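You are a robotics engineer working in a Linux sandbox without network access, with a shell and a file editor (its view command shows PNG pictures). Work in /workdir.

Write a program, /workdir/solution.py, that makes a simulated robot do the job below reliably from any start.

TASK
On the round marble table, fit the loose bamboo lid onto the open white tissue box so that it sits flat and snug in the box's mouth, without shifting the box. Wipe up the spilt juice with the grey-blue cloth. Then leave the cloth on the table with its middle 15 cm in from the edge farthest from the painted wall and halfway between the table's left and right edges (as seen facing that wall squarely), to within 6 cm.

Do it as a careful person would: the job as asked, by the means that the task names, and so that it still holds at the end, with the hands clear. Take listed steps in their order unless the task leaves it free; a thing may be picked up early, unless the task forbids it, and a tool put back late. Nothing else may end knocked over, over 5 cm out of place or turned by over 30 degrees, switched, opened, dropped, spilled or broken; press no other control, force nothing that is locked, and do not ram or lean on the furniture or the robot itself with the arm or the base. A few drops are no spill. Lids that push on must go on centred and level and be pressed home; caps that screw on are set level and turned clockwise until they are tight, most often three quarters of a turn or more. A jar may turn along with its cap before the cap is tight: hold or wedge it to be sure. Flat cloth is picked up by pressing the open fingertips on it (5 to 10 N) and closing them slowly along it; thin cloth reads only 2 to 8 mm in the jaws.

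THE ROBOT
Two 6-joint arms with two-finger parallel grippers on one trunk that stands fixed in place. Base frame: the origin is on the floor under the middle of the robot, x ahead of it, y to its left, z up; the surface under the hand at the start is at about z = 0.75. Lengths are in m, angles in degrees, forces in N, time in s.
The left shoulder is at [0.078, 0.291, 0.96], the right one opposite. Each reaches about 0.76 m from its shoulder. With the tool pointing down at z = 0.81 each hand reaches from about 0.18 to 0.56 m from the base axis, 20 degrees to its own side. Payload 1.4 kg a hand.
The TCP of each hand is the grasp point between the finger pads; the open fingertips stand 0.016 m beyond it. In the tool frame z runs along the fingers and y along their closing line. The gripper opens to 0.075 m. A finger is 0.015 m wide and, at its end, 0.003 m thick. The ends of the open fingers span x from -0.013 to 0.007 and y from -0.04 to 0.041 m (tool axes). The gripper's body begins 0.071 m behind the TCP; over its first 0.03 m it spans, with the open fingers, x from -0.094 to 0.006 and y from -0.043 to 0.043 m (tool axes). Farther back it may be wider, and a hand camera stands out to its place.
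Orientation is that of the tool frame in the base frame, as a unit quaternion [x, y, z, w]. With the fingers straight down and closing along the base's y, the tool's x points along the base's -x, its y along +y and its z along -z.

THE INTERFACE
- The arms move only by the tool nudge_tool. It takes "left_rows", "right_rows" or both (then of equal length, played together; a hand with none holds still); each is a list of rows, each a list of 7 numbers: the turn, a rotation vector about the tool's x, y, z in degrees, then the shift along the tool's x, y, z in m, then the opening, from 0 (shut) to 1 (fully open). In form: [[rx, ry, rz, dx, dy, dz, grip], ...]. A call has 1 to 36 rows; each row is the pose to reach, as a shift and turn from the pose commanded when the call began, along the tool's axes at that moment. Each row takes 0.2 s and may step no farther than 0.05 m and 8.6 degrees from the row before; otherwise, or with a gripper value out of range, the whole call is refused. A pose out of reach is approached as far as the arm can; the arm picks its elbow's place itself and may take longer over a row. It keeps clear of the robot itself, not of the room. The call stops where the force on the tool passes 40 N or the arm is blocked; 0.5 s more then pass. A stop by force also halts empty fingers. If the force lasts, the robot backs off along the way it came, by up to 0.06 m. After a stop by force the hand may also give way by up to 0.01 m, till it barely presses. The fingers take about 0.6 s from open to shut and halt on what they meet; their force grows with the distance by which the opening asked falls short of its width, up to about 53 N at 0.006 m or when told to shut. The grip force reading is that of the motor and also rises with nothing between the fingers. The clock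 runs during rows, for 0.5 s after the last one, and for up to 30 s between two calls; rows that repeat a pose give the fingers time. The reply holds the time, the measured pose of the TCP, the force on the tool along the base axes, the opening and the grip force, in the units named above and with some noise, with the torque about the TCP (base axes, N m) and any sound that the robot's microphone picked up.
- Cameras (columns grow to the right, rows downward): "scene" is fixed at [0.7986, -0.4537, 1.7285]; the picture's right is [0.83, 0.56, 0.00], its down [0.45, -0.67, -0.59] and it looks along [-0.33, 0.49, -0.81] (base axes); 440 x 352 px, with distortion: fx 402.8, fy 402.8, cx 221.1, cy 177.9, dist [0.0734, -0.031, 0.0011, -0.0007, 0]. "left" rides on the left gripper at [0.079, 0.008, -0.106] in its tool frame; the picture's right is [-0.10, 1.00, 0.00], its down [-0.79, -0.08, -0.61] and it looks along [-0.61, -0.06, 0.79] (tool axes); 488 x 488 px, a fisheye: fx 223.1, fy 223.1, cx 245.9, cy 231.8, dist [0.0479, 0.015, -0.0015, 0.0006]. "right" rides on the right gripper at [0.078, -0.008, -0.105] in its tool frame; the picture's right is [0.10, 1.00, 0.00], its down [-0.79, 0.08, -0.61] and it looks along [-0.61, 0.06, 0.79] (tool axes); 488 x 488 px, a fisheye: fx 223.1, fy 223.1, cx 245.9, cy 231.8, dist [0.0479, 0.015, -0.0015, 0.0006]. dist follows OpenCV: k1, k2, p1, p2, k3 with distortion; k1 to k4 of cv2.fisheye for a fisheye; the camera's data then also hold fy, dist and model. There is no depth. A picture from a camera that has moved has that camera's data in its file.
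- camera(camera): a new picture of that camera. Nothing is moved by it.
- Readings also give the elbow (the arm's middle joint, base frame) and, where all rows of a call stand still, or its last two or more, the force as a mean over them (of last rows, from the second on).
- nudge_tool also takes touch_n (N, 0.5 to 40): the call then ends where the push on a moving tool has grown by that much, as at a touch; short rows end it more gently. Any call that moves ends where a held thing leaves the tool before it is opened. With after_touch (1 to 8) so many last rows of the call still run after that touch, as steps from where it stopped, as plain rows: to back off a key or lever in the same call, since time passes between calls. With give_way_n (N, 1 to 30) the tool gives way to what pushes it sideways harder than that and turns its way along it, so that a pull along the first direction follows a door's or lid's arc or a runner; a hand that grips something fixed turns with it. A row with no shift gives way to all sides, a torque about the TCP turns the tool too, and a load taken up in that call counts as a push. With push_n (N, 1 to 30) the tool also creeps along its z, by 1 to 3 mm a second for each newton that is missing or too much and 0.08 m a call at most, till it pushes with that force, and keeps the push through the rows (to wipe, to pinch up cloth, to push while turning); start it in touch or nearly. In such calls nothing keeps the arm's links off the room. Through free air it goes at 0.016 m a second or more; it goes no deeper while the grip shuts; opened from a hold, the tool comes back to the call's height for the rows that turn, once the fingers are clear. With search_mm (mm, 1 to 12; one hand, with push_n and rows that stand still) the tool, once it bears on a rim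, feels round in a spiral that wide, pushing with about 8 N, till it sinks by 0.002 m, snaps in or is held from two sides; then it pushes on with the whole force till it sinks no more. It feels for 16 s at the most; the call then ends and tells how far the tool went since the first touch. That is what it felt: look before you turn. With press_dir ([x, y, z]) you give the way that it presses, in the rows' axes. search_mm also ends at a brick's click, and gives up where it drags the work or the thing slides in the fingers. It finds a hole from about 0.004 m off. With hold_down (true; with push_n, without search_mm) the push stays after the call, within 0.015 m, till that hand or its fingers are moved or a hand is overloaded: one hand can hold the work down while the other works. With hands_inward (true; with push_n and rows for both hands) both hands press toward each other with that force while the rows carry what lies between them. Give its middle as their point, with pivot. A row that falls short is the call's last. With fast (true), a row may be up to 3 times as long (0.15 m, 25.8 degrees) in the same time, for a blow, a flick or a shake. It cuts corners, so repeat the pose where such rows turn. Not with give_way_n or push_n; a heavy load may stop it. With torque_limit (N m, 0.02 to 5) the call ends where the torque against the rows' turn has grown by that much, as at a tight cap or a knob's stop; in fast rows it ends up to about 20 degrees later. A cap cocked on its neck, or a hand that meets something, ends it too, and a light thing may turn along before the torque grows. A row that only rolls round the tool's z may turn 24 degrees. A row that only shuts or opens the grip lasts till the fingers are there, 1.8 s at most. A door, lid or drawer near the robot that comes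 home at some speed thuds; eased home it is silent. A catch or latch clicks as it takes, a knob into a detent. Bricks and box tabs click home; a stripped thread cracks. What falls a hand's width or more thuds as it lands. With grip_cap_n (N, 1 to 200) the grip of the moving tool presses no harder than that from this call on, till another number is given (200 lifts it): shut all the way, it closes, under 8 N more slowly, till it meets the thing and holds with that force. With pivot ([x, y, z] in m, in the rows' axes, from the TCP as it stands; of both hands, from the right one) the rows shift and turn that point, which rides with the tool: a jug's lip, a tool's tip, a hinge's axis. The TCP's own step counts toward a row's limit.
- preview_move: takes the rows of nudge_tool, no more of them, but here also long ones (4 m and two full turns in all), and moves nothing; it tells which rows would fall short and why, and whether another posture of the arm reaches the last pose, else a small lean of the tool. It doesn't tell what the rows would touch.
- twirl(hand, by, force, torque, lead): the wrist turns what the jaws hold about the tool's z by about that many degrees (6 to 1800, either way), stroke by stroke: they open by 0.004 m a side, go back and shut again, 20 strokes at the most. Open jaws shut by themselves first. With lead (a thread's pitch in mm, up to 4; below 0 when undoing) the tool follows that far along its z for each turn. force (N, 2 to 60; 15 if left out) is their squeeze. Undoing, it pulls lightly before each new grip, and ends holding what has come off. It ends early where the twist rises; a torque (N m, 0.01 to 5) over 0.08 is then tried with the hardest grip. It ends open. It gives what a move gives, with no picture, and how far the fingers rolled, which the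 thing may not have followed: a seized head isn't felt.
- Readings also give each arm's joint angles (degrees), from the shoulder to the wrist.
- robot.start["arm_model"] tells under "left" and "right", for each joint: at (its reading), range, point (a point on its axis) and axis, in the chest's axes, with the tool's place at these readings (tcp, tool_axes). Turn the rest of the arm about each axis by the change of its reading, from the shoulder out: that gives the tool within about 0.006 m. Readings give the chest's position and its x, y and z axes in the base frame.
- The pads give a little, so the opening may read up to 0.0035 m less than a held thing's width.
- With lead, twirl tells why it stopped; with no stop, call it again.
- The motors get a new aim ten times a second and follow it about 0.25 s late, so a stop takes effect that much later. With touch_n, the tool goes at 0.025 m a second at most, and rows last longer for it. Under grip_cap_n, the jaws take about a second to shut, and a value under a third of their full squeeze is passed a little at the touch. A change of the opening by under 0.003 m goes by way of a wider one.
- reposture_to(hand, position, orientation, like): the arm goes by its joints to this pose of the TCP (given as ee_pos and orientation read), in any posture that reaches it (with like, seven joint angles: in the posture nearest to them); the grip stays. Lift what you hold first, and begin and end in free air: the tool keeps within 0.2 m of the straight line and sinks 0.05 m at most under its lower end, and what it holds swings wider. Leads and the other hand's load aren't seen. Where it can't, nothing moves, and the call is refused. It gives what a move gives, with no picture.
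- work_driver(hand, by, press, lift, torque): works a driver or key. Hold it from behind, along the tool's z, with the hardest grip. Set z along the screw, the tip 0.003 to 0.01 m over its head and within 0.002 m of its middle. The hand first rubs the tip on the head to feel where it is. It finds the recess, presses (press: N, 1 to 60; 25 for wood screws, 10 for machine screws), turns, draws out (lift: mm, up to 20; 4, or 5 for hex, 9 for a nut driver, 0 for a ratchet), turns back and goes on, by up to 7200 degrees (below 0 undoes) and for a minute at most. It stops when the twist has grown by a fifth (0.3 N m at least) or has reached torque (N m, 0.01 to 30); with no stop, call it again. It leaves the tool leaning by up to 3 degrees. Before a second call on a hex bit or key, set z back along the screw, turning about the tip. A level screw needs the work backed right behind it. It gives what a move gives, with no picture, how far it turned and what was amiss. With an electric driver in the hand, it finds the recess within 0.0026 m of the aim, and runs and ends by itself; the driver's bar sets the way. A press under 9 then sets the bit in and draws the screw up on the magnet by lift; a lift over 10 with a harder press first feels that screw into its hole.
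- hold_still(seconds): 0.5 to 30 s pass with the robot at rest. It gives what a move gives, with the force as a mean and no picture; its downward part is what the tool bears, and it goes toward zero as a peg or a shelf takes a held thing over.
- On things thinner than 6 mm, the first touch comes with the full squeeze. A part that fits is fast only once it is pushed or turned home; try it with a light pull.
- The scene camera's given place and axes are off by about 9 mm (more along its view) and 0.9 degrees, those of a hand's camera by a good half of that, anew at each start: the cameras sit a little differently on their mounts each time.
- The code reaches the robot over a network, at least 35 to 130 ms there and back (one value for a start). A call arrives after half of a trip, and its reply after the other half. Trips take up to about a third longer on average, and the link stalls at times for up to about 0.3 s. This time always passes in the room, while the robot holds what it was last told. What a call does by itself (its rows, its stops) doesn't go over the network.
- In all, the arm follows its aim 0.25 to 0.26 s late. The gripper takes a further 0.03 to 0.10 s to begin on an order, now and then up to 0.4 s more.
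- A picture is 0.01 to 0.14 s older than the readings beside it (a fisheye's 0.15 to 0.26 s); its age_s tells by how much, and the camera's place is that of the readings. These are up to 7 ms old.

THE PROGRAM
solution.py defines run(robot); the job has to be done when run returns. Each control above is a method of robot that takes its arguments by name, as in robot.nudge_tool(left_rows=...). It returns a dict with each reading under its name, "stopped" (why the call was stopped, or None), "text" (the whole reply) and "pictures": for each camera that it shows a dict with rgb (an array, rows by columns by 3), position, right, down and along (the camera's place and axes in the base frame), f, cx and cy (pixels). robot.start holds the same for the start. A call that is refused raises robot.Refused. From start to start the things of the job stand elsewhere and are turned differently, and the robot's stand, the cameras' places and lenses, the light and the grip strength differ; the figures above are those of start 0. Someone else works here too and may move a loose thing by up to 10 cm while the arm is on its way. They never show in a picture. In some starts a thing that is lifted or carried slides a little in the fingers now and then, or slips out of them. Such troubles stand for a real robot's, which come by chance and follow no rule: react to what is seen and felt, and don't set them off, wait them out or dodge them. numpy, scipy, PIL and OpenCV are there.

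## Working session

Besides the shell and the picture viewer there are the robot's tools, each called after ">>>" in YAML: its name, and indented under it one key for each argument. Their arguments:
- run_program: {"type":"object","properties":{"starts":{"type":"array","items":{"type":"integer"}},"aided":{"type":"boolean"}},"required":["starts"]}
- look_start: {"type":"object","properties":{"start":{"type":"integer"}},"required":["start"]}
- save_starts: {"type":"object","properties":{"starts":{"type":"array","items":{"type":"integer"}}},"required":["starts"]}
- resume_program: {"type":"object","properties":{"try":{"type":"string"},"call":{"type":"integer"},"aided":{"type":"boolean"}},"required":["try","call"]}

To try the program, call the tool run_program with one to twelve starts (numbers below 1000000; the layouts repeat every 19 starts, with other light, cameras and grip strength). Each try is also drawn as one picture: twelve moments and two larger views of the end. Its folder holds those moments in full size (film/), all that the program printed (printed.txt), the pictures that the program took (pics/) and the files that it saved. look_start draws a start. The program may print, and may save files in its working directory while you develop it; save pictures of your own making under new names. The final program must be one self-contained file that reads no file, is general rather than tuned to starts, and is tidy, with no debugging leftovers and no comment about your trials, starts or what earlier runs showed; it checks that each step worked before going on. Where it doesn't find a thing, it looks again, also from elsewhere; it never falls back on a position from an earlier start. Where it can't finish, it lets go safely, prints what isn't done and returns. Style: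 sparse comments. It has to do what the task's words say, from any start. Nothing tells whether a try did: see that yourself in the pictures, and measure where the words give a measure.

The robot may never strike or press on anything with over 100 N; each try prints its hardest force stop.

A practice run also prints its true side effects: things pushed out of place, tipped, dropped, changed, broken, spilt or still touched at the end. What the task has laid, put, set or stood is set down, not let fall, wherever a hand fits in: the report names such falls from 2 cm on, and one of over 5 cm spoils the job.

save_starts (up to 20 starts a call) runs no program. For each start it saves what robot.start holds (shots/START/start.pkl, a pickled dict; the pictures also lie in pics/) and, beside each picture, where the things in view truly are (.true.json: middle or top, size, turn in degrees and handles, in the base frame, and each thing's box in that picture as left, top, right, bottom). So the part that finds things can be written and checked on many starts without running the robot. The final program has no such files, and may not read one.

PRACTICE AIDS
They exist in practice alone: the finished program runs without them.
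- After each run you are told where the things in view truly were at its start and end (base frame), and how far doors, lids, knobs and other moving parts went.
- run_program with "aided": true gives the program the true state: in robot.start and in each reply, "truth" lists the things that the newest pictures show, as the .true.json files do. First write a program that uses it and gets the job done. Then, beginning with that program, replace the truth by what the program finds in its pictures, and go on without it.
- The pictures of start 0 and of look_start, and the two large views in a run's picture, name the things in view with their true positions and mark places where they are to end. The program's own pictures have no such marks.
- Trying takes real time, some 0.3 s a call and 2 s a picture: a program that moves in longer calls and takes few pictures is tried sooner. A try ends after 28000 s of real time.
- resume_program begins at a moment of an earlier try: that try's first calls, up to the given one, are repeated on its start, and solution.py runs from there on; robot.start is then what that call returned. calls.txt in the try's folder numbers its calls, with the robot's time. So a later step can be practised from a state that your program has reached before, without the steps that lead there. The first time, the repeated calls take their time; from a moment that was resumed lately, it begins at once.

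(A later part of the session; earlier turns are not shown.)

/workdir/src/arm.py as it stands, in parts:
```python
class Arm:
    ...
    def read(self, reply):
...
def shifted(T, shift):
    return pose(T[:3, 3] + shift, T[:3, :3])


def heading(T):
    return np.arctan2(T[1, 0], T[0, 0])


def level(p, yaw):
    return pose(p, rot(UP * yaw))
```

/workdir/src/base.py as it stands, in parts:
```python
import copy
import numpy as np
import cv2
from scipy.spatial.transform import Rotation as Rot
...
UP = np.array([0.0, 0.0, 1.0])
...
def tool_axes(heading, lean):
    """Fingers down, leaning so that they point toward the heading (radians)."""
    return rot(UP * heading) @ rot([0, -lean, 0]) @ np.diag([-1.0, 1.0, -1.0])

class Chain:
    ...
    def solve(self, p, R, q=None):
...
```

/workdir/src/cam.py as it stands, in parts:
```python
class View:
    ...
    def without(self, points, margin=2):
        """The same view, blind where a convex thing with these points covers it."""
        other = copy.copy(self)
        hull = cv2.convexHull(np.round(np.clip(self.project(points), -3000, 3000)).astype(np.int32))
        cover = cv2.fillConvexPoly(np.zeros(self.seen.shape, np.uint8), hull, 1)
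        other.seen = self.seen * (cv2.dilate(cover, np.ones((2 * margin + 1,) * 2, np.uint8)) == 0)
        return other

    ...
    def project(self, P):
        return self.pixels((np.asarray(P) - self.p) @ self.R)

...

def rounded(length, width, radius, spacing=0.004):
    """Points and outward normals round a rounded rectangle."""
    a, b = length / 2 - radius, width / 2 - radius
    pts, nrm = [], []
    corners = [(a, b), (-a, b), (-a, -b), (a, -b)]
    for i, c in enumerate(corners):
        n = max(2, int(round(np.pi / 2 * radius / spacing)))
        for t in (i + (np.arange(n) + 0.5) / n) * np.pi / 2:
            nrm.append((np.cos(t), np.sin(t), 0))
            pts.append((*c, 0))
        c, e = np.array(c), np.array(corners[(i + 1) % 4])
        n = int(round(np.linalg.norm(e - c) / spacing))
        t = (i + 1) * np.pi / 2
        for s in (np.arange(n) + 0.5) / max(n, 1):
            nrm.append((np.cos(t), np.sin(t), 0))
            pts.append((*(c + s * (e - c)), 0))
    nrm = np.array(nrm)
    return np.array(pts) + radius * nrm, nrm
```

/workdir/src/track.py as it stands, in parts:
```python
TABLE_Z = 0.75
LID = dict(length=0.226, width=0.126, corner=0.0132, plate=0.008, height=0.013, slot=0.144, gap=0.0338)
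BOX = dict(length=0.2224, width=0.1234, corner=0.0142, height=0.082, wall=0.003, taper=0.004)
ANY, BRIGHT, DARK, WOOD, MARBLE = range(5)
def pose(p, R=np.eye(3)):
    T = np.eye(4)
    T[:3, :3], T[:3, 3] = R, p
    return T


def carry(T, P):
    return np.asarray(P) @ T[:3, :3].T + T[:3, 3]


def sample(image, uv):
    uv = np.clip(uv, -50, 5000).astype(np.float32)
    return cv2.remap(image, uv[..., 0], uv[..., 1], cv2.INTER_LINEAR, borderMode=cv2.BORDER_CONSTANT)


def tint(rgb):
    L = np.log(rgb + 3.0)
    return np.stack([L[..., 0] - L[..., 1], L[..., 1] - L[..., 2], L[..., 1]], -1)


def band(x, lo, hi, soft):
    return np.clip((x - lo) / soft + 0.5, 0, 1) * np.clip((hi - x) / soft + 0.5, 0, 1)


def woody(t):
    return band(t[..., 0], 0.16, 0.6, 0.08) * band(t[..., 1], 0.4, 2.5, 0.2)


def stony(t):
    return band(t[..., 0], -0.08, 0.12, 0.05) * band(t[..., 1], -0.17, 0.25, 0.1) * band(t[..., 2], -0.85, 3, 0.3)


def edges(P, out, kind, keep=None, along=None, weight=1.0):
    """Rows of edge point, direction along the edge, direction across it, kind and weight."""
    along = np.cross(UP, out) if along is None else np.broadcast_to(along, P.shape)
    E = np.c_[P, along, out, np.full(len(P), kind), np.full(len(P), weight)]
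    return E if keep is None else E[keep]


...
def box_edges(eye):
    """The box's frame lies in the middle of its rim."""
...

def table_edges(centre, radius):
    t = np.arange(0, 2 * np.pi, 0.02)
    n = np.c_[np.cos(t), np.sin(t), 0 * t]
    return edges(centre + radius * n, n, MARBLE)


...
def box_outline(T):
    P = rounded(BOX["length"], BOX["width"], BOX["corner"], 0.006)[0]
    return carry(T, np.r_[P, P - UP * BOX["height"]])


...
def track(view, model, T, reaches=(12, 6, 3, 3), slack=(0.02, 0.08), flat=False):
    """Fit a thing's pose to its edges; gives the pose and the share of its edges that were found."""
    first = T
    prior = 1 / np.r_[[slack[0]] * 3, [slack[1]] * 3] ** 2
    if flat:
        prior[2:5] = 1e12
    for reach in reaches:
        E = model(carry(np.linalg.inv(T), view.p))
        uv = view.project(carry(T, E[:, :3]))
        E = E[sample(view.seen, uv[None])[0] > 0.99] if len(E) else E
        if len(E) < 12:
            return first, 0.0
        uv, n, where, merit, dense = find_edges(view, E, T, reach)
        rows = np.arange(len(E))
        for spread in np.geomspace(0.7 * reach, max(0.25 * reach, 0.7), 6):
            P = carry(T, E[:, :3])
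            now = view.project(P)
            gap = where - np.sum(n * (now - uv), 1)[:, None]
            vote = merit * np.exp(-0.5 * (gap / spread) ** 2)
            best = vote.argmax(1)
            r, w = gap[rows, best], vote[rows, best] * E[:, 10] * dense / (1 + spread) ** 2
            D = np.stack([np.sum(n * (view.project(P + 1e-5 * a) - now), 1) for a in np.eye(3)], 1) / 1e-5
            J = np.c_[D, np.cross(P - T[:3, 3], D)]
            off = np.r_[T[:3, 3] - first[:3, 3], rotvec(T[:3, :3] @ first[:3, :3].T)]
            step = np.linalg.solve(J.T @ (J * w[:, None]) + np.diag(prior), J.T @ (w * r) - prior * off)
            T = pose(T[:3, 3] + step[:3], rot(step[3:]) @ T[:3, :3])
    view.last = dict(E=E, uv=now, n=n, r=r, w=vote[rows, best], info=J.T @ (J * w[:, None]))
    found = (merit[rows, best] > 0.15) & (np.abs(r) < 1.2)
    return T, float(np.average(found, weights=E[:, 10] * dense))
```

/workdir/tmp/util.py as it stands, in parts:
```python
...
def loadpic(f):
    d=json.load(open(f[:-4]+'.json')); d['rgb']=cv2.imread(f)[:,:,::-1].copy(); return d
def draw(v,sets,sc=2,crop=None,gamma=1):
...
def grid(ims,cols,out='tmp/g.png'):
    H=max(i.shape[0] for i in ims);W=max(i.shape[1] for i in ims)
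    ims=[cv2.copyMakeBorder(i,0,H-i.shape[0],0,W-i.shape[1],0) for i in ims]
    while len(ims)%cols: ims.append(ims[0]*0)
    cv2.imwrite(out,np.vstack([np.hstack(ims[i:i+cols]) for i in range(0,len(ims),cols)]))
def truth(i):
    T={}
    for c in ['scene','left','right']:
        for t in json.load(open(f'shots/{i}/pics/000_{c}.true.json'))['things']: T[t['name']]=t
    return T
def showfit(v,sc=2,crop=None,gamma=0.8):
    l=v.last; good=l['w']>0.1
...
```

View /workdir/tmp/g.png

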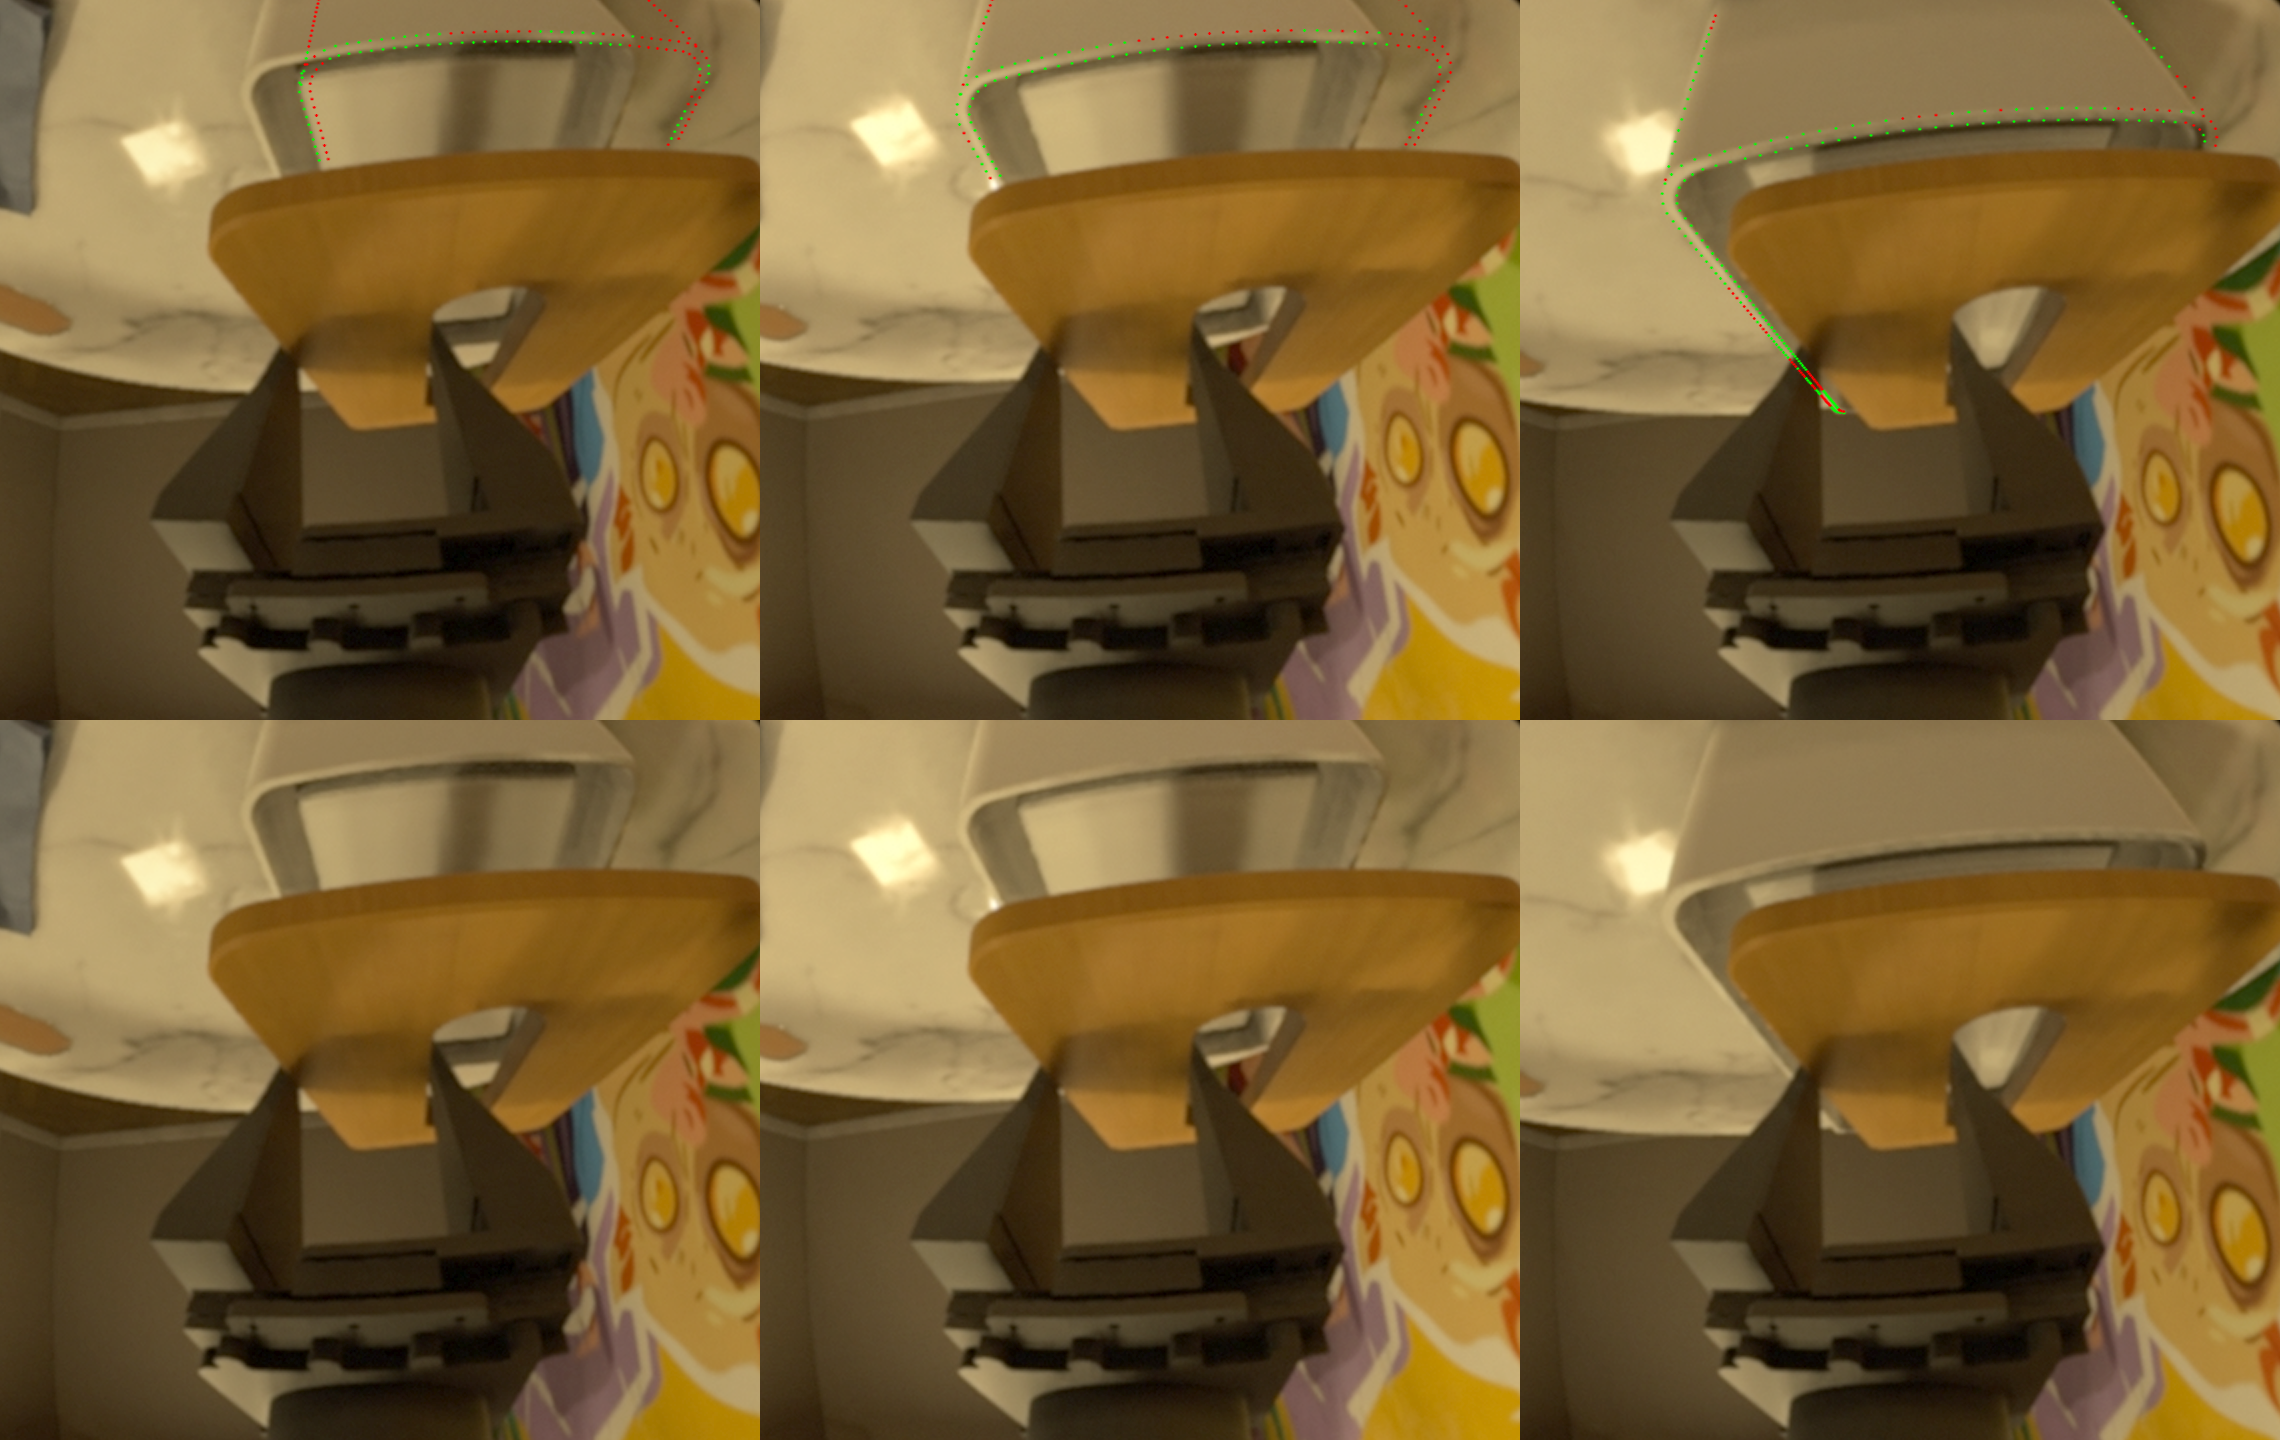

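```bash
cd /workdir; cat > src/find.py <<'E'


def flatten(view, frame, half, step):
    """A square of the frame's plane as the view shows it: tints, where it is seen, and the places."""
    s = np.arange(-half, half + step / 2, step)
    a, b = np.meshgrid(s, s)
    P = carry(frame, np.stack([a, b, 0 * a], -1))
    uv = view.project(P)
    return tint(sample(view.soft, uv)) - view.marble, sample(view.seen, uv) > 0.99, P


def depth_in(size, step, half):
    """Signed distance from a rounded rectangle's outline on a grid, positive inside."""
    a, b = np.meshgrid(*[np.arange(-int(h / step), int(h / step) + 1) * step for h in half])
    a, b, r = np.abs(a) - size[0] / 2 + size[2], np.abs(b) - size[1] / 2 + size[2], size[2]
    return r - np.hypot(np.maximum(a, 0), np.maximum(b, 0)) - np.minimum(np.maximum(a, b), 0), a > b


def correlate(image, pattern):
    return cv2.filter2D(image.astype(np.float32), -1, pattern.astype(np.float32), borderType=cv2.BORDER_CONSTANT)


def lid_match(t, seen, step):
    outer = depth_in((LID["length"], LID["width"], LID["corner"]), step, (0.13, 0.08))[0]
    slot = depth_in((LID["slot"], LID["gap"], LID["gap"] / 2), step, (0.13, 0.08))[0]
    wood = (outer > 0) & (slot < 0)
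    pattern = wood - 0.7 * ((outer < -0.003) & (outer > -0.016)) - 1.0 * (slot > 0.006)
    return correlate((2 * woody(t) - 1) * seen, pattern) / np.abs(pattern).sum()


def box_match(t, seen, step):
    depth, end = depth_in((BOX["length"], BOX["width"], BOX["corner"]), step, (0.125, 0.075))
    rim = np.exp(-0.5 * ((depth - 0.003) / 0.003) ** 2)
    down, across = np.abs(np.gradient(cv2.GaussianBlur(t[..., 2], (0, 0), 0.5)))
    grain = lambda a, b: np.clip(a - b, 0, None) / (a + 0.03) * seen
    edge = correlate(grain(across, down), rim * end * 1.5) + correlate(grain(down, across), rim * ~end)
    pale = band(t[..., 0], -0.09, 0.14, 0.05) * band(t[..., 1], -0.2, 0.3, 0.1)
    return edge / rim.sum() - correlate((1 - pale) * seen, depth > 0) / np.sum(depth > 0)


def candidates(view, match, centre, radius, yaws=None, step=0.003, count=6):
    """The best level poses near a point for a pattern."""
    found = []
    for yaw in np.radians(np.arange(-90, 90, 4.0)) if yaws is None else yaws:
        t, seen, P = flatten(view, level(centre, yaw), radius + 0.13, step)
        score = match(t, seen, step) - 9 * (np.linalg.norm(P - centre, axis=-1) > radius)
        tops = np.argwhere(score == cv2.dilate(score.astype(np.float64), np.ones((7, 7))))
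        found += [(score[i, j], P[i, j], yaw) for i, j in tops[np.argsort(-score[tuple(tops.T)])[:3]]]
    return [(s, level(p, yaw)) for s, p, yaw in sorted(found, key=lambda f: -f[0])[:count]]


def find_table(view, rng=np.random.default_rng(1)):
    """The middle and radius of the table's top."""
    t, seen, P = flatten(view, level([0.55, 0, TABLE_Z], 0), 0.75, 0.005)
    top = cv2.morphologyEx(((stony(t) > 0.5) & seen).astype(np.uint8), cv2.MORPH_OPEN, np.ones((5, 5)))
    outline = max(cv2.findContours(top, cv2.RETR_EXTERNAL, cv2.CHAIN_APPROX_NONE)[0], key=cv2.contourArea)[:, 0]
    inside = cv2.erode(seen.astype(np.uint8), np.ones((5, 5)))[outline[:, 1], outline[:, 0]] > 0
    xy = P[outline[inside, 1], outline[inside, 0], :2]

    def circle(q):
        c = np.linalg.lstsq(np.c_[2 * q, np.ones(len(q))], np.sum(q * q, 1), rcond=None)[0]
        return c[:2], np.sqrt(abs(c[2] + c[:2] @ c[:2]))

    def on(c):
        return np.abs(np.linalg.norm(xy - c[0], axis=1) - c[1]) < 0.008

    best = max((circle(xy[rng.choice(len(xy), 3)]) for _ in range(200)), key=lambda c: on(c).sum())
    centre, radius = circle(xy[on(best)])
    return np.r_[centre, TABLE_Z], radius, on(best).sum() * 0.0055 / (2 * np.pi * radius)
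E
cat > tmp/lib.py <<'E'
for _f in ['src/base.py','src/cam.py','src/track.py','src/arm.py','src/find.py','tmp/util.py']: exec(open(_f).read())
E
cat > tmp/a.py <<'E'
exec(open('tmp/lib.py').read())
import time
def err(T,t):
    return ((T[:2,3]-t['centre'][:2])*1000).round(0), round((np.degrees(heading(T))-t['yaw']+90)%180-90,1)
for i in range(19):
    v=View(loadpic(f'shots/{i}/pics/000_scene.png')); tr=truth(i); t0=time.time()
    c,r,sh=find_table(v)
    L=candidates(v,lid_match,c+UP*0.012,r)
    B=candidates(v,box_match,c+UP*0.082,r-0.05,count=40)
    far=[s for s,T in B if np.linalg.norm(T[:3,3]-B[0][1][:3,3])>0.03]
    print(i,'tab',((c-tr['round marble table']['top'])*1000).round(),round(r,3),round(sh,2),'lid',round(L[0][0],2),err(L[0][1],tr['bamboo lid']),'box',round(B[0][0],2),err(B[0][1],tr['tissue box']),np.round(far[:1],2),round(time.time()-t0,1))
E
python tmp/a.py
```

```text
0 tab [ -3. -23.   0.] 0.391 0.71 lid 0.92 (array([  3., -30.]), np.float64(0.0)) box 0.65 (array([  3., -51.]), np.float64(-1.0)) [0.62] 2.5Traceback (most recent call last):
  File "/workdir/tmp/a.py", line 11, in <module>
    print(i,'tab',((c-tr['round marble table']['top'])*1000).round(),round(r,3),round(sh,2),'lid',round(L[0][0],2),err(L[0][1],tr['bamboo lid']),'box',round(B[0][0],2),err(B[0][1],tr['tissue box']),np.round(far[:1],2),round(time.time()-t0,1))
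                                                                                                                                                                                    ~~^^^^^^^^^^^^^^
KeyError: 'tissue box'
```

```bash
cd /workdir; python - <<'E'
s=open('tmp/util.py').read()
s=s.replace("    return T\ndef showfit","    m=T.get('mouth') or T.get('tissue stack'); c=m.get('top') or m['centre']\n    T.setdefault('tissue box',dict(centre=[c[0],c[1],0.791],yaw=m['yaw']))\n    return T\ndef showfit")
s+='''
def err(T,t):
    return '(%4.0f %4.0f %5.1f)'%(*((T[:2,3]-t['centre'][:2])*1000),(np.degrees(heading(T))-t['yaw']+90)%180-90)
'''
open('tmp/util.py','w').write(s)
E
sed -i '/^def err/,+1d' tmp/a.py; python tmp/a.py
```

```text
0 tab [ -3. -23.   0.] 0.391 0.71 lid 0.92 (   3  -30   0.0) box 0.65 (   3  -51  -1.0) [0.62] 2.0
1 tab [16. -7.  0.] 0.396 0.85 lid 0.83 (  16   -8   0.0) box 0.61 (  35  -22  -1.0) [0.59] 2.2
2 tab [-11.   2.   0.] 0.397 0.94 lid 0.78 ( -26   19   2.0) box 0.67 ( -11    5   3.0) [0.42] 2.4
3 tab [ 6. -0.  0.] 0.396 0.83 lid 0.83 (  15    2  -1.0) box 0.63 (   9    5  -1.0) [0.6] 2.3
4 tab [4. 2. 0.] 0.405 0.71 lid 0.83 (   6   -0  -2.0) box 0.61 (  -2    4  -1.0) [0.48] 2.4
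5 tab [12. -1.  0.] 0.392 0.69 lid 0.91 (  19   -7  -2.0) box 0.63 (  17  -35  -1.0) [0.6] 2.2
6 tab [-5. -0.  0.] 0.4 0.85 lid 0.98 (  -6   -0   0.0) box 0.73 (  -3   -0   3.0) [0.47] 2.2
7 tab [ 6. 11.  0.] 0.399 0.8 lid 0.73 (   7   15  -4.0) box 0.64 (   2   15  -1.0) [0.55] 2.1
8 tab [ 25. -10.   0.] 0.394 0.72 lid 0.82 (  28  -12  -1.0) box 0.61 (  27  -44  -1.0) [0.57] 2.0
9 tab [-19.  13.   0.] 0.399 0.91 lid 0.87 ( -20   23   0.0) box 0.65 ( -15   14   3.0) [0.42] 2.2
10 tab [  5. -18.   0.] 0.394 0.91 lid 0.73 (  -8   -6  -3.0) box 0.62 (  27  -33  -1.0) [0.62] 1.9
11 tab [ 20. -26.   0.] 0.387 0.71 lid 0.75 (  25  -34   2.0) box 0.63 (  22  -54  -1.0) [0.61] 2.0
12 tab [24.  6.  0.] 0.4 0.88 lid 0.66 (  -7   46   1.0) box 0.55 (  20    8  -1.0) [0.53] 2.2
13 tab [ 9. 13.  0.] 0.398 0.86 lid 0.75 (  -9   26  -2.0) box 0.6 (  28   -8  -1.0) [0.5] 2.0
14 tab [-6.  4.  0.] 0.406 0.85 lid 0.65 ( -32   54   0.0) box 0.6 (   3    7   3.0) [0.5] 2.0
15 tab [ 15. -13.   0.] 0.396 0.8 lid 0.92 (  21  -15   1.0) box 0.66 (  16  -11   3.0) [0.36] 2.0
16 tab [23.  9.  0.] 0.395 0.83 lid 0.94 (  23    6   0.0) box 0.73 (  18   11   3.0) [0.38] 2.0
17 tab [-22. -15.   0.] 0.405 0.98 lid 0.83 ( -18  -10   1.0) box 0.56 ( -22   -2  -1.0) [0.55] 2.1
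18 tab [-6. 45.  0.] 0.414 0.7 lid 0.81 (  -9   73   2.0) box 0.4 (  -6   28  -1.0) [0.38] 2.2
```

```bash
cd /workdir; python - <<'E'
s=open('src/cam.py').read()
s=s.replace("def rounded(","@functools.cache\ndef rounded(")
open('src/cam.py','w').write(s)
s=open('src/base.py').read()
s=s.replace("import copy\n","import copy\nimport functools\n")
open('src/base.py','w').write(s)
s=open('src/track.py').read()
s=s.replace('''    found = (merit[rows, best] > 0.15) & (np.abs(r) < 1.2)
    return T, float(np.average(found, weights=E[:, 10] * dense))''','''    found = np.minimum(merit[rows, best] / 0.4, 1) * np.exp(-0.5 * (r / 1.2) ** 2)
    return T, float(np.average(found, weights=E[:, 10] * dense))


def best_fit(view, model, starts, reaches=(6, 4, 3), **options):
    T = max((track(view, model, T, reaches, **options) for T in starts), key=lambda fit: fit[1])[0]
    return track(view, model, T, (3, 3, 2), **options)''')
s=s.replace('''def table_edges(''','''def filled_box_edges(eye):
    """The box with the tissues in it, which lie loose and so only serve to tell it from other things."""
    P, n = rounded(*BOX["tissues"], 0.002, 0.003)
    P = P - UP * 0.014
    ray = eye - P
    at_rim = P + ray * (0.014 / ray[:, 2:])
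    clear = (np.abs(at_rim[:, :2]) < np.array([BOX["length"], BOX["width"]]) / 2 - 0.005).all(1)
    return np.r_[box_edges(eye), edges(P, n, BRIGHT, clear)]


def table_edges(''')
s=s.replace('wall=0.003, taper=0.004)','wall=0.003, taper=0.004, tissues=(0.193, 0.096))')
open('src/track.py','w').write(s)
s=open('src/find.py').read()
s=s.replace('''    return [(s, level(p, yaw)) for s, p, yaw in sorted(found, key=lambda f: -f[0])[:count]]''','''    kept = []
    for s, p, yaw in sorted(found, key=lambda f: -f[0]):
        if len(kept) < count and all(np.linalg.norm(p - q) + 0.06 * abs(yaw - y) > 0.008 for _, q, y in kept):
            kept.append((s, p, yaw))
    return [(s, level(p, yaw)) for s, p, yaw in kept]''')
open('src/find.py','w').write(s)
E
cat > tmp/a.py <<'E'
exec(open('tmp/lib.py').read())
import time
ims=[]
for i in range(19):
    v=View(loadpic(f'shots/{i}/pics/000_scene.png')); tr=truth(i); t0=time.time()
    c,r,sh=find_table(v)
    B=candidates(v,box_match,c+UP*0.082,r-0.05,count=16); t1=time.time()
    b,s=best_fit(v,filled_box_edges,[T for _,T in B],(4,3,2),flat=True); t2=time.time()
    b,s2=track(v,box_edges,b,(2,2),flat=True); uv=v.last['uv']
    w=v.without(box_outline(b),1)
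    L=candidates(w,lid_match,c+UP*0.013,r)
    l,sl=best_fit(w,lid_edges,[T for _,T in L],(4,3,2),flat=True)
    print(i,'tab',((c-tr['round marble table']['top'])*1000).round(),round(r,3),'lid',round(L[0][0],2),err(l,tr['bamboo lid']),round(sl,2),'box',err(b,tr['tissue box']),round(s,2),round(s2,2),round(t1-t0,1),round(t2-t1,1))
    m=v.project((b[:3,3]+l[:3,3])/2)
    ims.append(draw(v,[(uv[::2],(0,255,0)),(w.last['uv'][::2],(255,255,0))],2.4,(m[0]-65,m[1]-70,m[0]+65,m[1]+80),0.7))
grid(ims,5)
E
python tmp/a.py
```

```text
0 tab [ -3. -23.   0.] 0.391 lid 0.93 (   1  -27  -0.0) 0.88 box (  -4  -20   0.7) 0.75 0.71 1.2 0.4
1 tab [16. -7.  0.] 0.396 lid 0.79 (  16   -7   0.9) 0.91 box (  12   -2   0.7) 0.79 0.73 1.2 0.4
2 tab [-11.   2.   0.] 0.397 lid 0.78 ( -14    2   0.2) 0.79 box ( -11    3   0.7) 0.88 0.83 1.1 0.4
3 tab [ 6. -0.  0.] 0.396 lid 0.81 (  16    1  -2.7) 0.95 box (   9    2  -0.4) 0.81 0.76 1.1 0.4
4 tab [4. 2. 0.] 0.405 lid 0.82 (   2    5  -0.3) 0.81 box (  -2    7   0.5) 0.68 0.59 1.0 0.3
5 tab [12. -1.  0.] 0.392 lid 0.92 (  17   -2   0.0) 0.9 box (  11   -1   0.0) 0.77 0.72 1.1 0.4
6 tab [-5. -0.  0.] 0.4 lid 0.95 (  -8   -0   0.4) 0.97 box (  -4    1   1.5) 0.82 0.75 1.1 0.3
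7 tab [ 6. 11.  0.] 0.399 lid 0.77 (   6   14  -0.8) 0.93 box (   5   13   0.2) 0.87 0.84 1.1 0.4
8 tab [ 25. -10.   0.] 0.394 lid 0.83 (  30  -10  -0.6) 0.94 box (  23  -10  -0.1) 0.68 0.63 1.0 0.4
9 tab [-19.  13.   0.] 0.399 lid 0.83 ( -19   15   0.5) 0.9 box ( -17   13   0.3) 0.86 0.81 1.2 0.4
10 tab [  5. -18.   0.] 0.394 lid 0.73 (  10  -18  -0.4) 0.84 box (   5  -15   0.7) 0.77 0.7 1.2 0.4
11 tab [ 20. -26.   0.] 0.387 lid 0.74 (  28  -34   0.3) 0.91 box (  14  -23   0.2) 0.65 0.61 1.1 0.4
12 tab [24.  6.  0.] 0.4 lid 0.71 (  26   11  -1.2) 0.89 box (  23    8  -0.2) 0.83 0.78 1.1 0.4
13 tab [ 9. 13.  0.] 0.398 lid 0.77 (   9   15  -0.9) 0.86 box (   9   11  -0.2) 0.86 0.82 1.1 0.4
14 tab [-6.  4.  0.] 0.406 lid 0.69 (  -4   13  -1.0) 0.85 box (  -1    7  -0.3) 0.82 0.79 1.2 0.4
15 tab [ 15. -13.   0.] 0.396 lid 0.92 (  18  -13  -0.0) 0.93 box (  14  -10  -0.0) 0.82 0.77 1.1 0.4
16 tab [23.  9.  0.] 0.395 lid 0.91 (  22    8   1.2) 0.92 box (  18    9   0.3) 0.81 0.76 1.0 0.4
17 tab [-22. -15.   0.] 0.405 lid 0.79 ( -20   -7  -1.6) 0.97 box ( -21   -5   0.3) 0.7 0.61 1.1 0.4
18 tab [-6. 45.  0.] 0.414 lid 0.81 (  -9   78   0.9) 0.92 box (  -5   66   1.1) 0.66 0.6 1.3 0.4
```

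View /workdir/tmp/g.png

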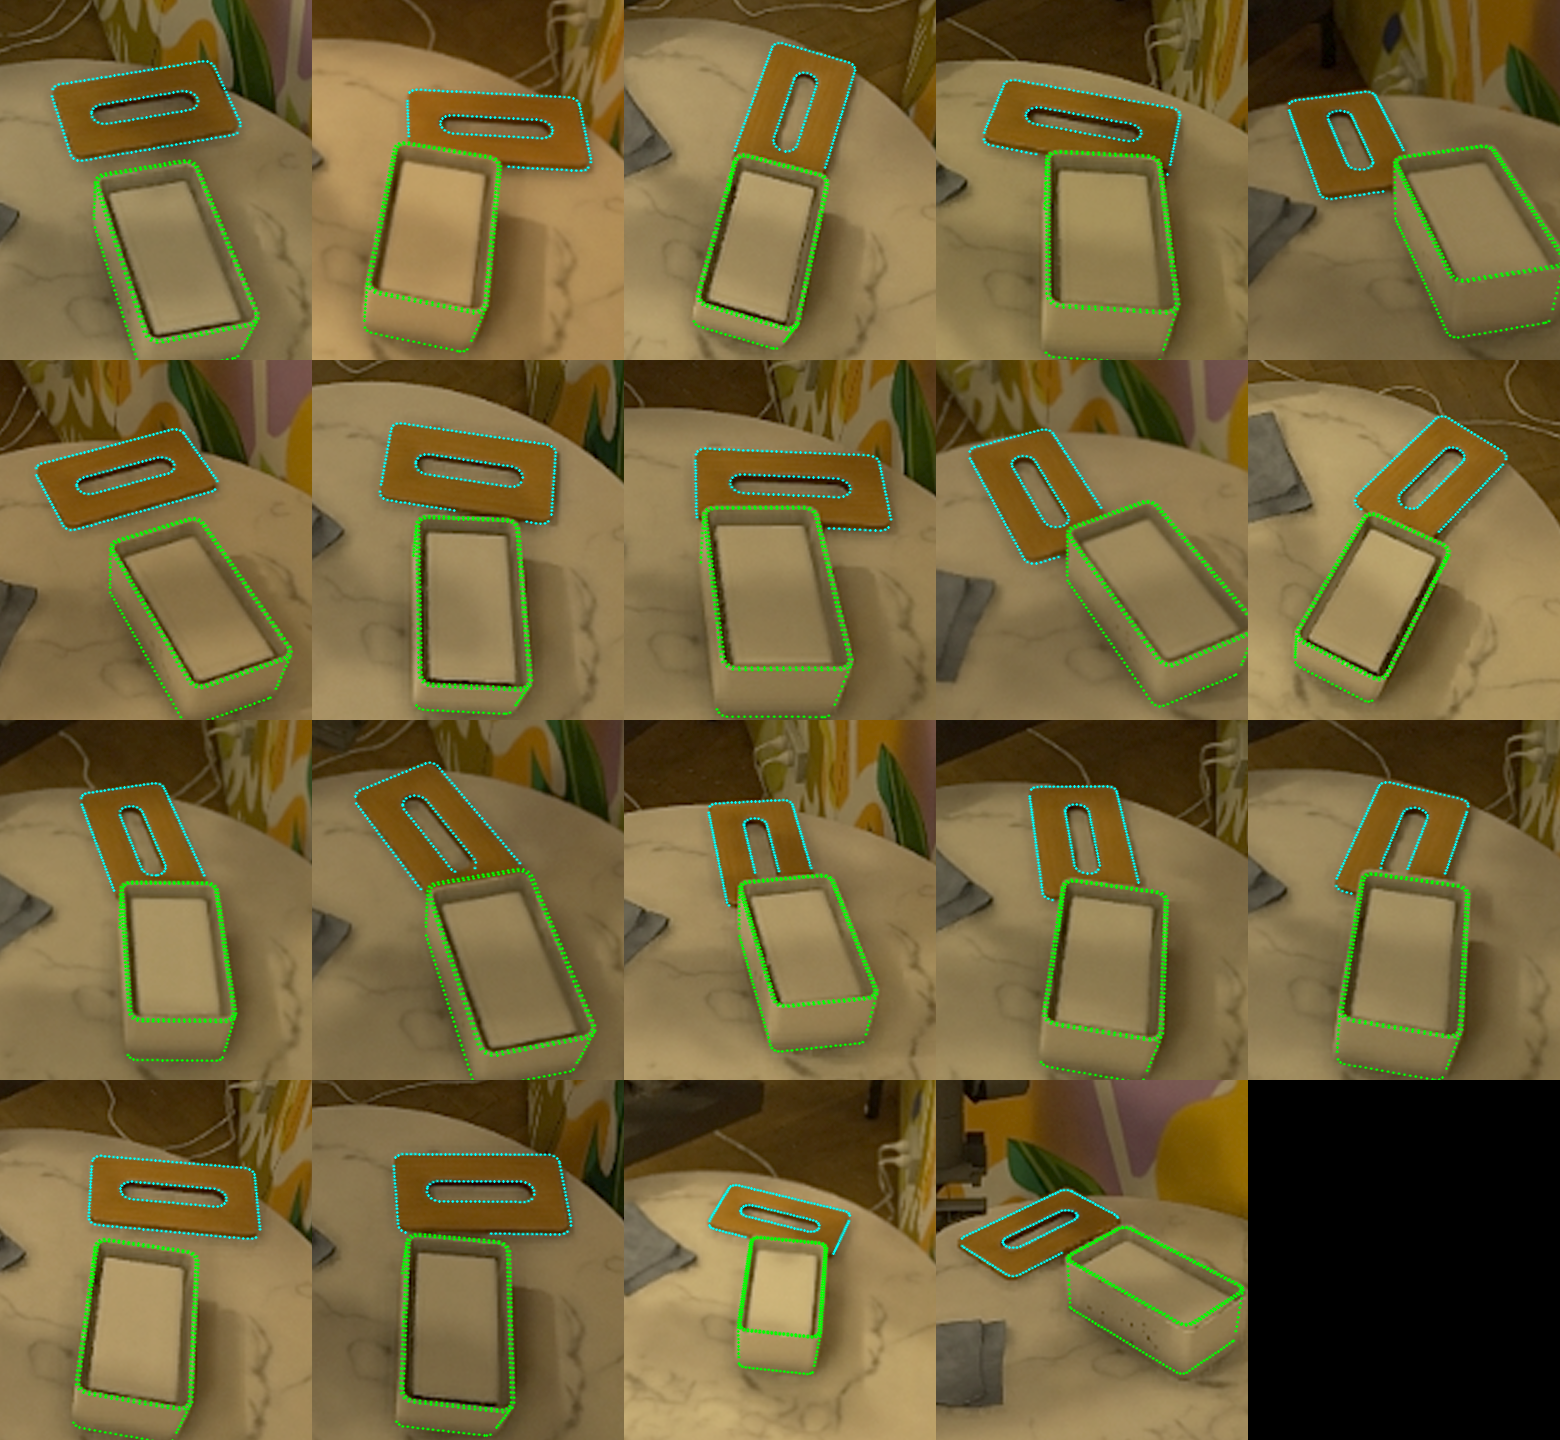

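```bash
cd /workdir; cat > tmp/a.py <<'E'
exec(open('tmp/lib.py').read())
S=[pickle.load(open(f'shots/{i}/start.pkl','rb')) for i in range(19)]
def hand_points():
    pts=[(x,y,z) for y in(-0.043,0.043) for x,z in [(-0.013,0.016),(0.007,0.016),(0.007,-0.02),(0.007,-0.045),(-0.04,-0.02),(0.006,-0.071),(-0.094,-0.071),(0.006,-0.1)]]
    pts+=[(0.079+a,b,-0.106+c) for a in(-.02,.02) for b in(-.025,.025) for c in(-.02,.02)]
    return np.array(pts)
def clear(T,box):
    q=np.abs(carry(np.linalg.inv(box)@T,hand_points())+UP*0.041)-[0.111,0.062,0.041]
    return (np.linalg.norm(np.maximum(q,0),axis=1)+np.minimum(q.max(1),0)).min()
for i in range(19):
    tr=truth(i); C=Chain(S[i]['arm_model']['left'],np.array(S[i]['chest position']))
    box=level([*tr['tissue box']['centre'][:2],0.832],np.radians(-45))
    l=tr['bamboo lid']; lid=level([*l['centre'][:2],0.763],np.radians((l['yaw']+90)%180-90))
    P=carry(np.linalg.inv(box)@lid,rounded(0.226,0.126,0.013)[0]); gap=np.linalg.norm(np.maximum(np.abs(P[:,:2])-[0.111,0.062],0),axis=1).min()
    o=''
    for b in(-0.04,0.04):
        for lean in (25,30,35,40,45,50,55):
            G=pose([-0.035,b,0.004],tool_axes(0,np.radians(lean)))
            ok=all(C.solve(T[:3,3],T[:3,:3])[1]<5e-4 for T in [shifted(box@G,UP*h+[0.015,0,0]) for h in(0.0,0.08)])
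            if ok: break
        o+=' | b %.2f lean %d clear %.0f'%(b,lean,clear(lid@G,box)*1000)
    print(i,box[:2,3],'lid',lid[:2,3],round(np.degrees(heading(lid))),'gap %.0f'%(gap*1000),o)
C=Chain(S[0]['arm_model']['right'],np.array(S[0]['chest position']))
print(np.degrees(C.lo),np.degrees(C.hi))
boxes=[level([*truth(i)['tissue box']['centre'][:2],0.832],np.radians(-45)) for i in range(19)]
ext=[boxes[np.argmax([b[:2,3]@d for b in boxes])] for d in ([1,0],[0,1],[1,1],[-1,-1])]
for a,b,z in [(0.12,-0.22,0.17),(0.08,-0.24,0.17),(0.16,-0.2,0.17),(0.12,-0.2,0.22),(0.12,-0.25,0.14)]:
  for hd in (60,75,90,105):
    o=[]
    for lean in (20,30,40,50,60):
        R=tool_axes(np.radians(hd),np.radians(lean)); V=pose(np.array([a,b,z])-R@[0.078,-0.008,-0.105],R)
        if all(C.solve((B@V)[:3,3],(B@V)[:3,:3])[1]<5e-4 for B in ext): o.append(lean)
    print(a,b,z,hd,o)
E
python tmp/a.py
```

```text
0 [0.63  0.148] lid [0.479 0.371] 46 gap 89  | b -0.04 lean 30 clear 69 | b 0.04 lean 40 clear 149
1 [0.63  0.148] lid [0.501 0.359] 54 gap 51  | b -0.04 lean 30 clear 36 | b 0.04 lean 40 clear 110
2 [0.595 0.113] lid [0.422 0.291] -48 gap 22  | b -0.04 lean 25 clear 123 | b 0.04 lean 30 clear 132
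3 [0.595 0.043] lid [0.409 0.209] 35 gap 60  | b -0.04 lean 30 clear 58 | b 0.04 lean 35 clear 137
4 [0.595 0.043] lid [0.353 0.174] -44 gap 40  | b -0.04 lean 30 clear 149 | b 0.04 lean 35 clear 160
5 [0.63  0.078] lid [0.464 0.3  ] 44 gap 100  | b -0.04 lean 30 clear 81 | b 0.04 lean 40 clear 161
6 [0.665 0.043] lid [0.513 0.217] 38 gap 50  | b -0.04 lean 45 clear 39 | b 0.04 lean 55 clear 118
7 [0.595 0.113] lid [0.479 0.31 ] 42 gap 47  | b -0.04 lean 25 clear 28 | b 0.04 lean 30 clear 108
8 [0.63  0.078] lid [0.435 0.236] -49 gap 22  | b -0.04 lean 30 clear 135 | b 0.04 lean 40 clear 148
9 [0.63  0.148] lid [0.436 0.321] -58 gap 27  | b -0.04 lean 30 clear 144 | b 0.04 lean 40 clear 144
10 [0.595 0.113] lid [0.39  0.285] -31 gap 34  | b -0.04 lean 25 clear 128 | b 0.04 lean 30 clear 151
11 [0.595 0.113] lid [0.411 0.286] -28 gap 18  | b -0.04 lean 25 clear 107 | b 0.04 lean 30 clear 137
12 [0.63  0.078] lid [0.45 0.26] -47 gap 30  | b -0.04 lean 30 clear 141 | b 0.04 lean 40 clear 158
13 [0.595 0.113] lid [0.372 0.269] -32 gap 37  | b -0.04 lean 25 clear 139 | b 0.04 lean 30 clear 152
14 [0.595 0.113] lid [0.409 0.278] -54 gap 18  | b -0.04 lean 25 clear 123 | b 0.04 lean 30 clear 122
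15 [0.595 0.113] lid [0.425 0.332] 49 gap 94  | b -0.04 lean 25 clear 76 | b 0.04 lean 30 clear 156
16 [0.63  0.078] lid [0.487 0.274] 50 gap 57  | b -0.04 lean 30 clear 39 | b 0.04 lean 40 clear 117
17 [0.595 0.113] lid [0.4   0.277] 33 gap 60  | b -0.04 lean 25 clear 63 | b 0.04 lean 30 clear 142
18 [0.595 0.043] lid [0.436 0.248] 44 gap 83  | b -0.04 lean 30 clear 64 | b 0.04 lean 35 clear 144
[-148.  -88.    2.  -88.    2. -118.] [173. 118. 175.  88. 178. 118.]
0.12 -0.22 0.17 60 [60]
0.12 -0.22 0.17 75 [60]
0.12 -0.22 0.17 90 [60]
0.12 -0.22 0.17 105 []
0.08 -0.24 0.17 60 [50, 60]
0.08 -0.24 0.17 75 [50, 60]
0.08 -0.24 0.17 90 [50, 60]
0.08 -0.24 0.17 105 [50, 60]
0.16 -0.2 0.17 60 []
0.16 -0.2 0.17 75 []
0.16 -0.2 0.17 90 []
0.16 -0.2 0.17 105 []
0.12 -0.2 0.22 60 []
0.12 -0.2 0.22 75 []
0.12 -0.2 0.22 90 []
0.12 -0.2 0.22 105 []
0.12 -0.25 0.14 60 [50, 60]
0.12 -0.25 0.14 75 [50, 60]
0.12 -0.25 0.14 90 [50, 60]
0.12 -0.25 0.14 105 [50, 60]
```

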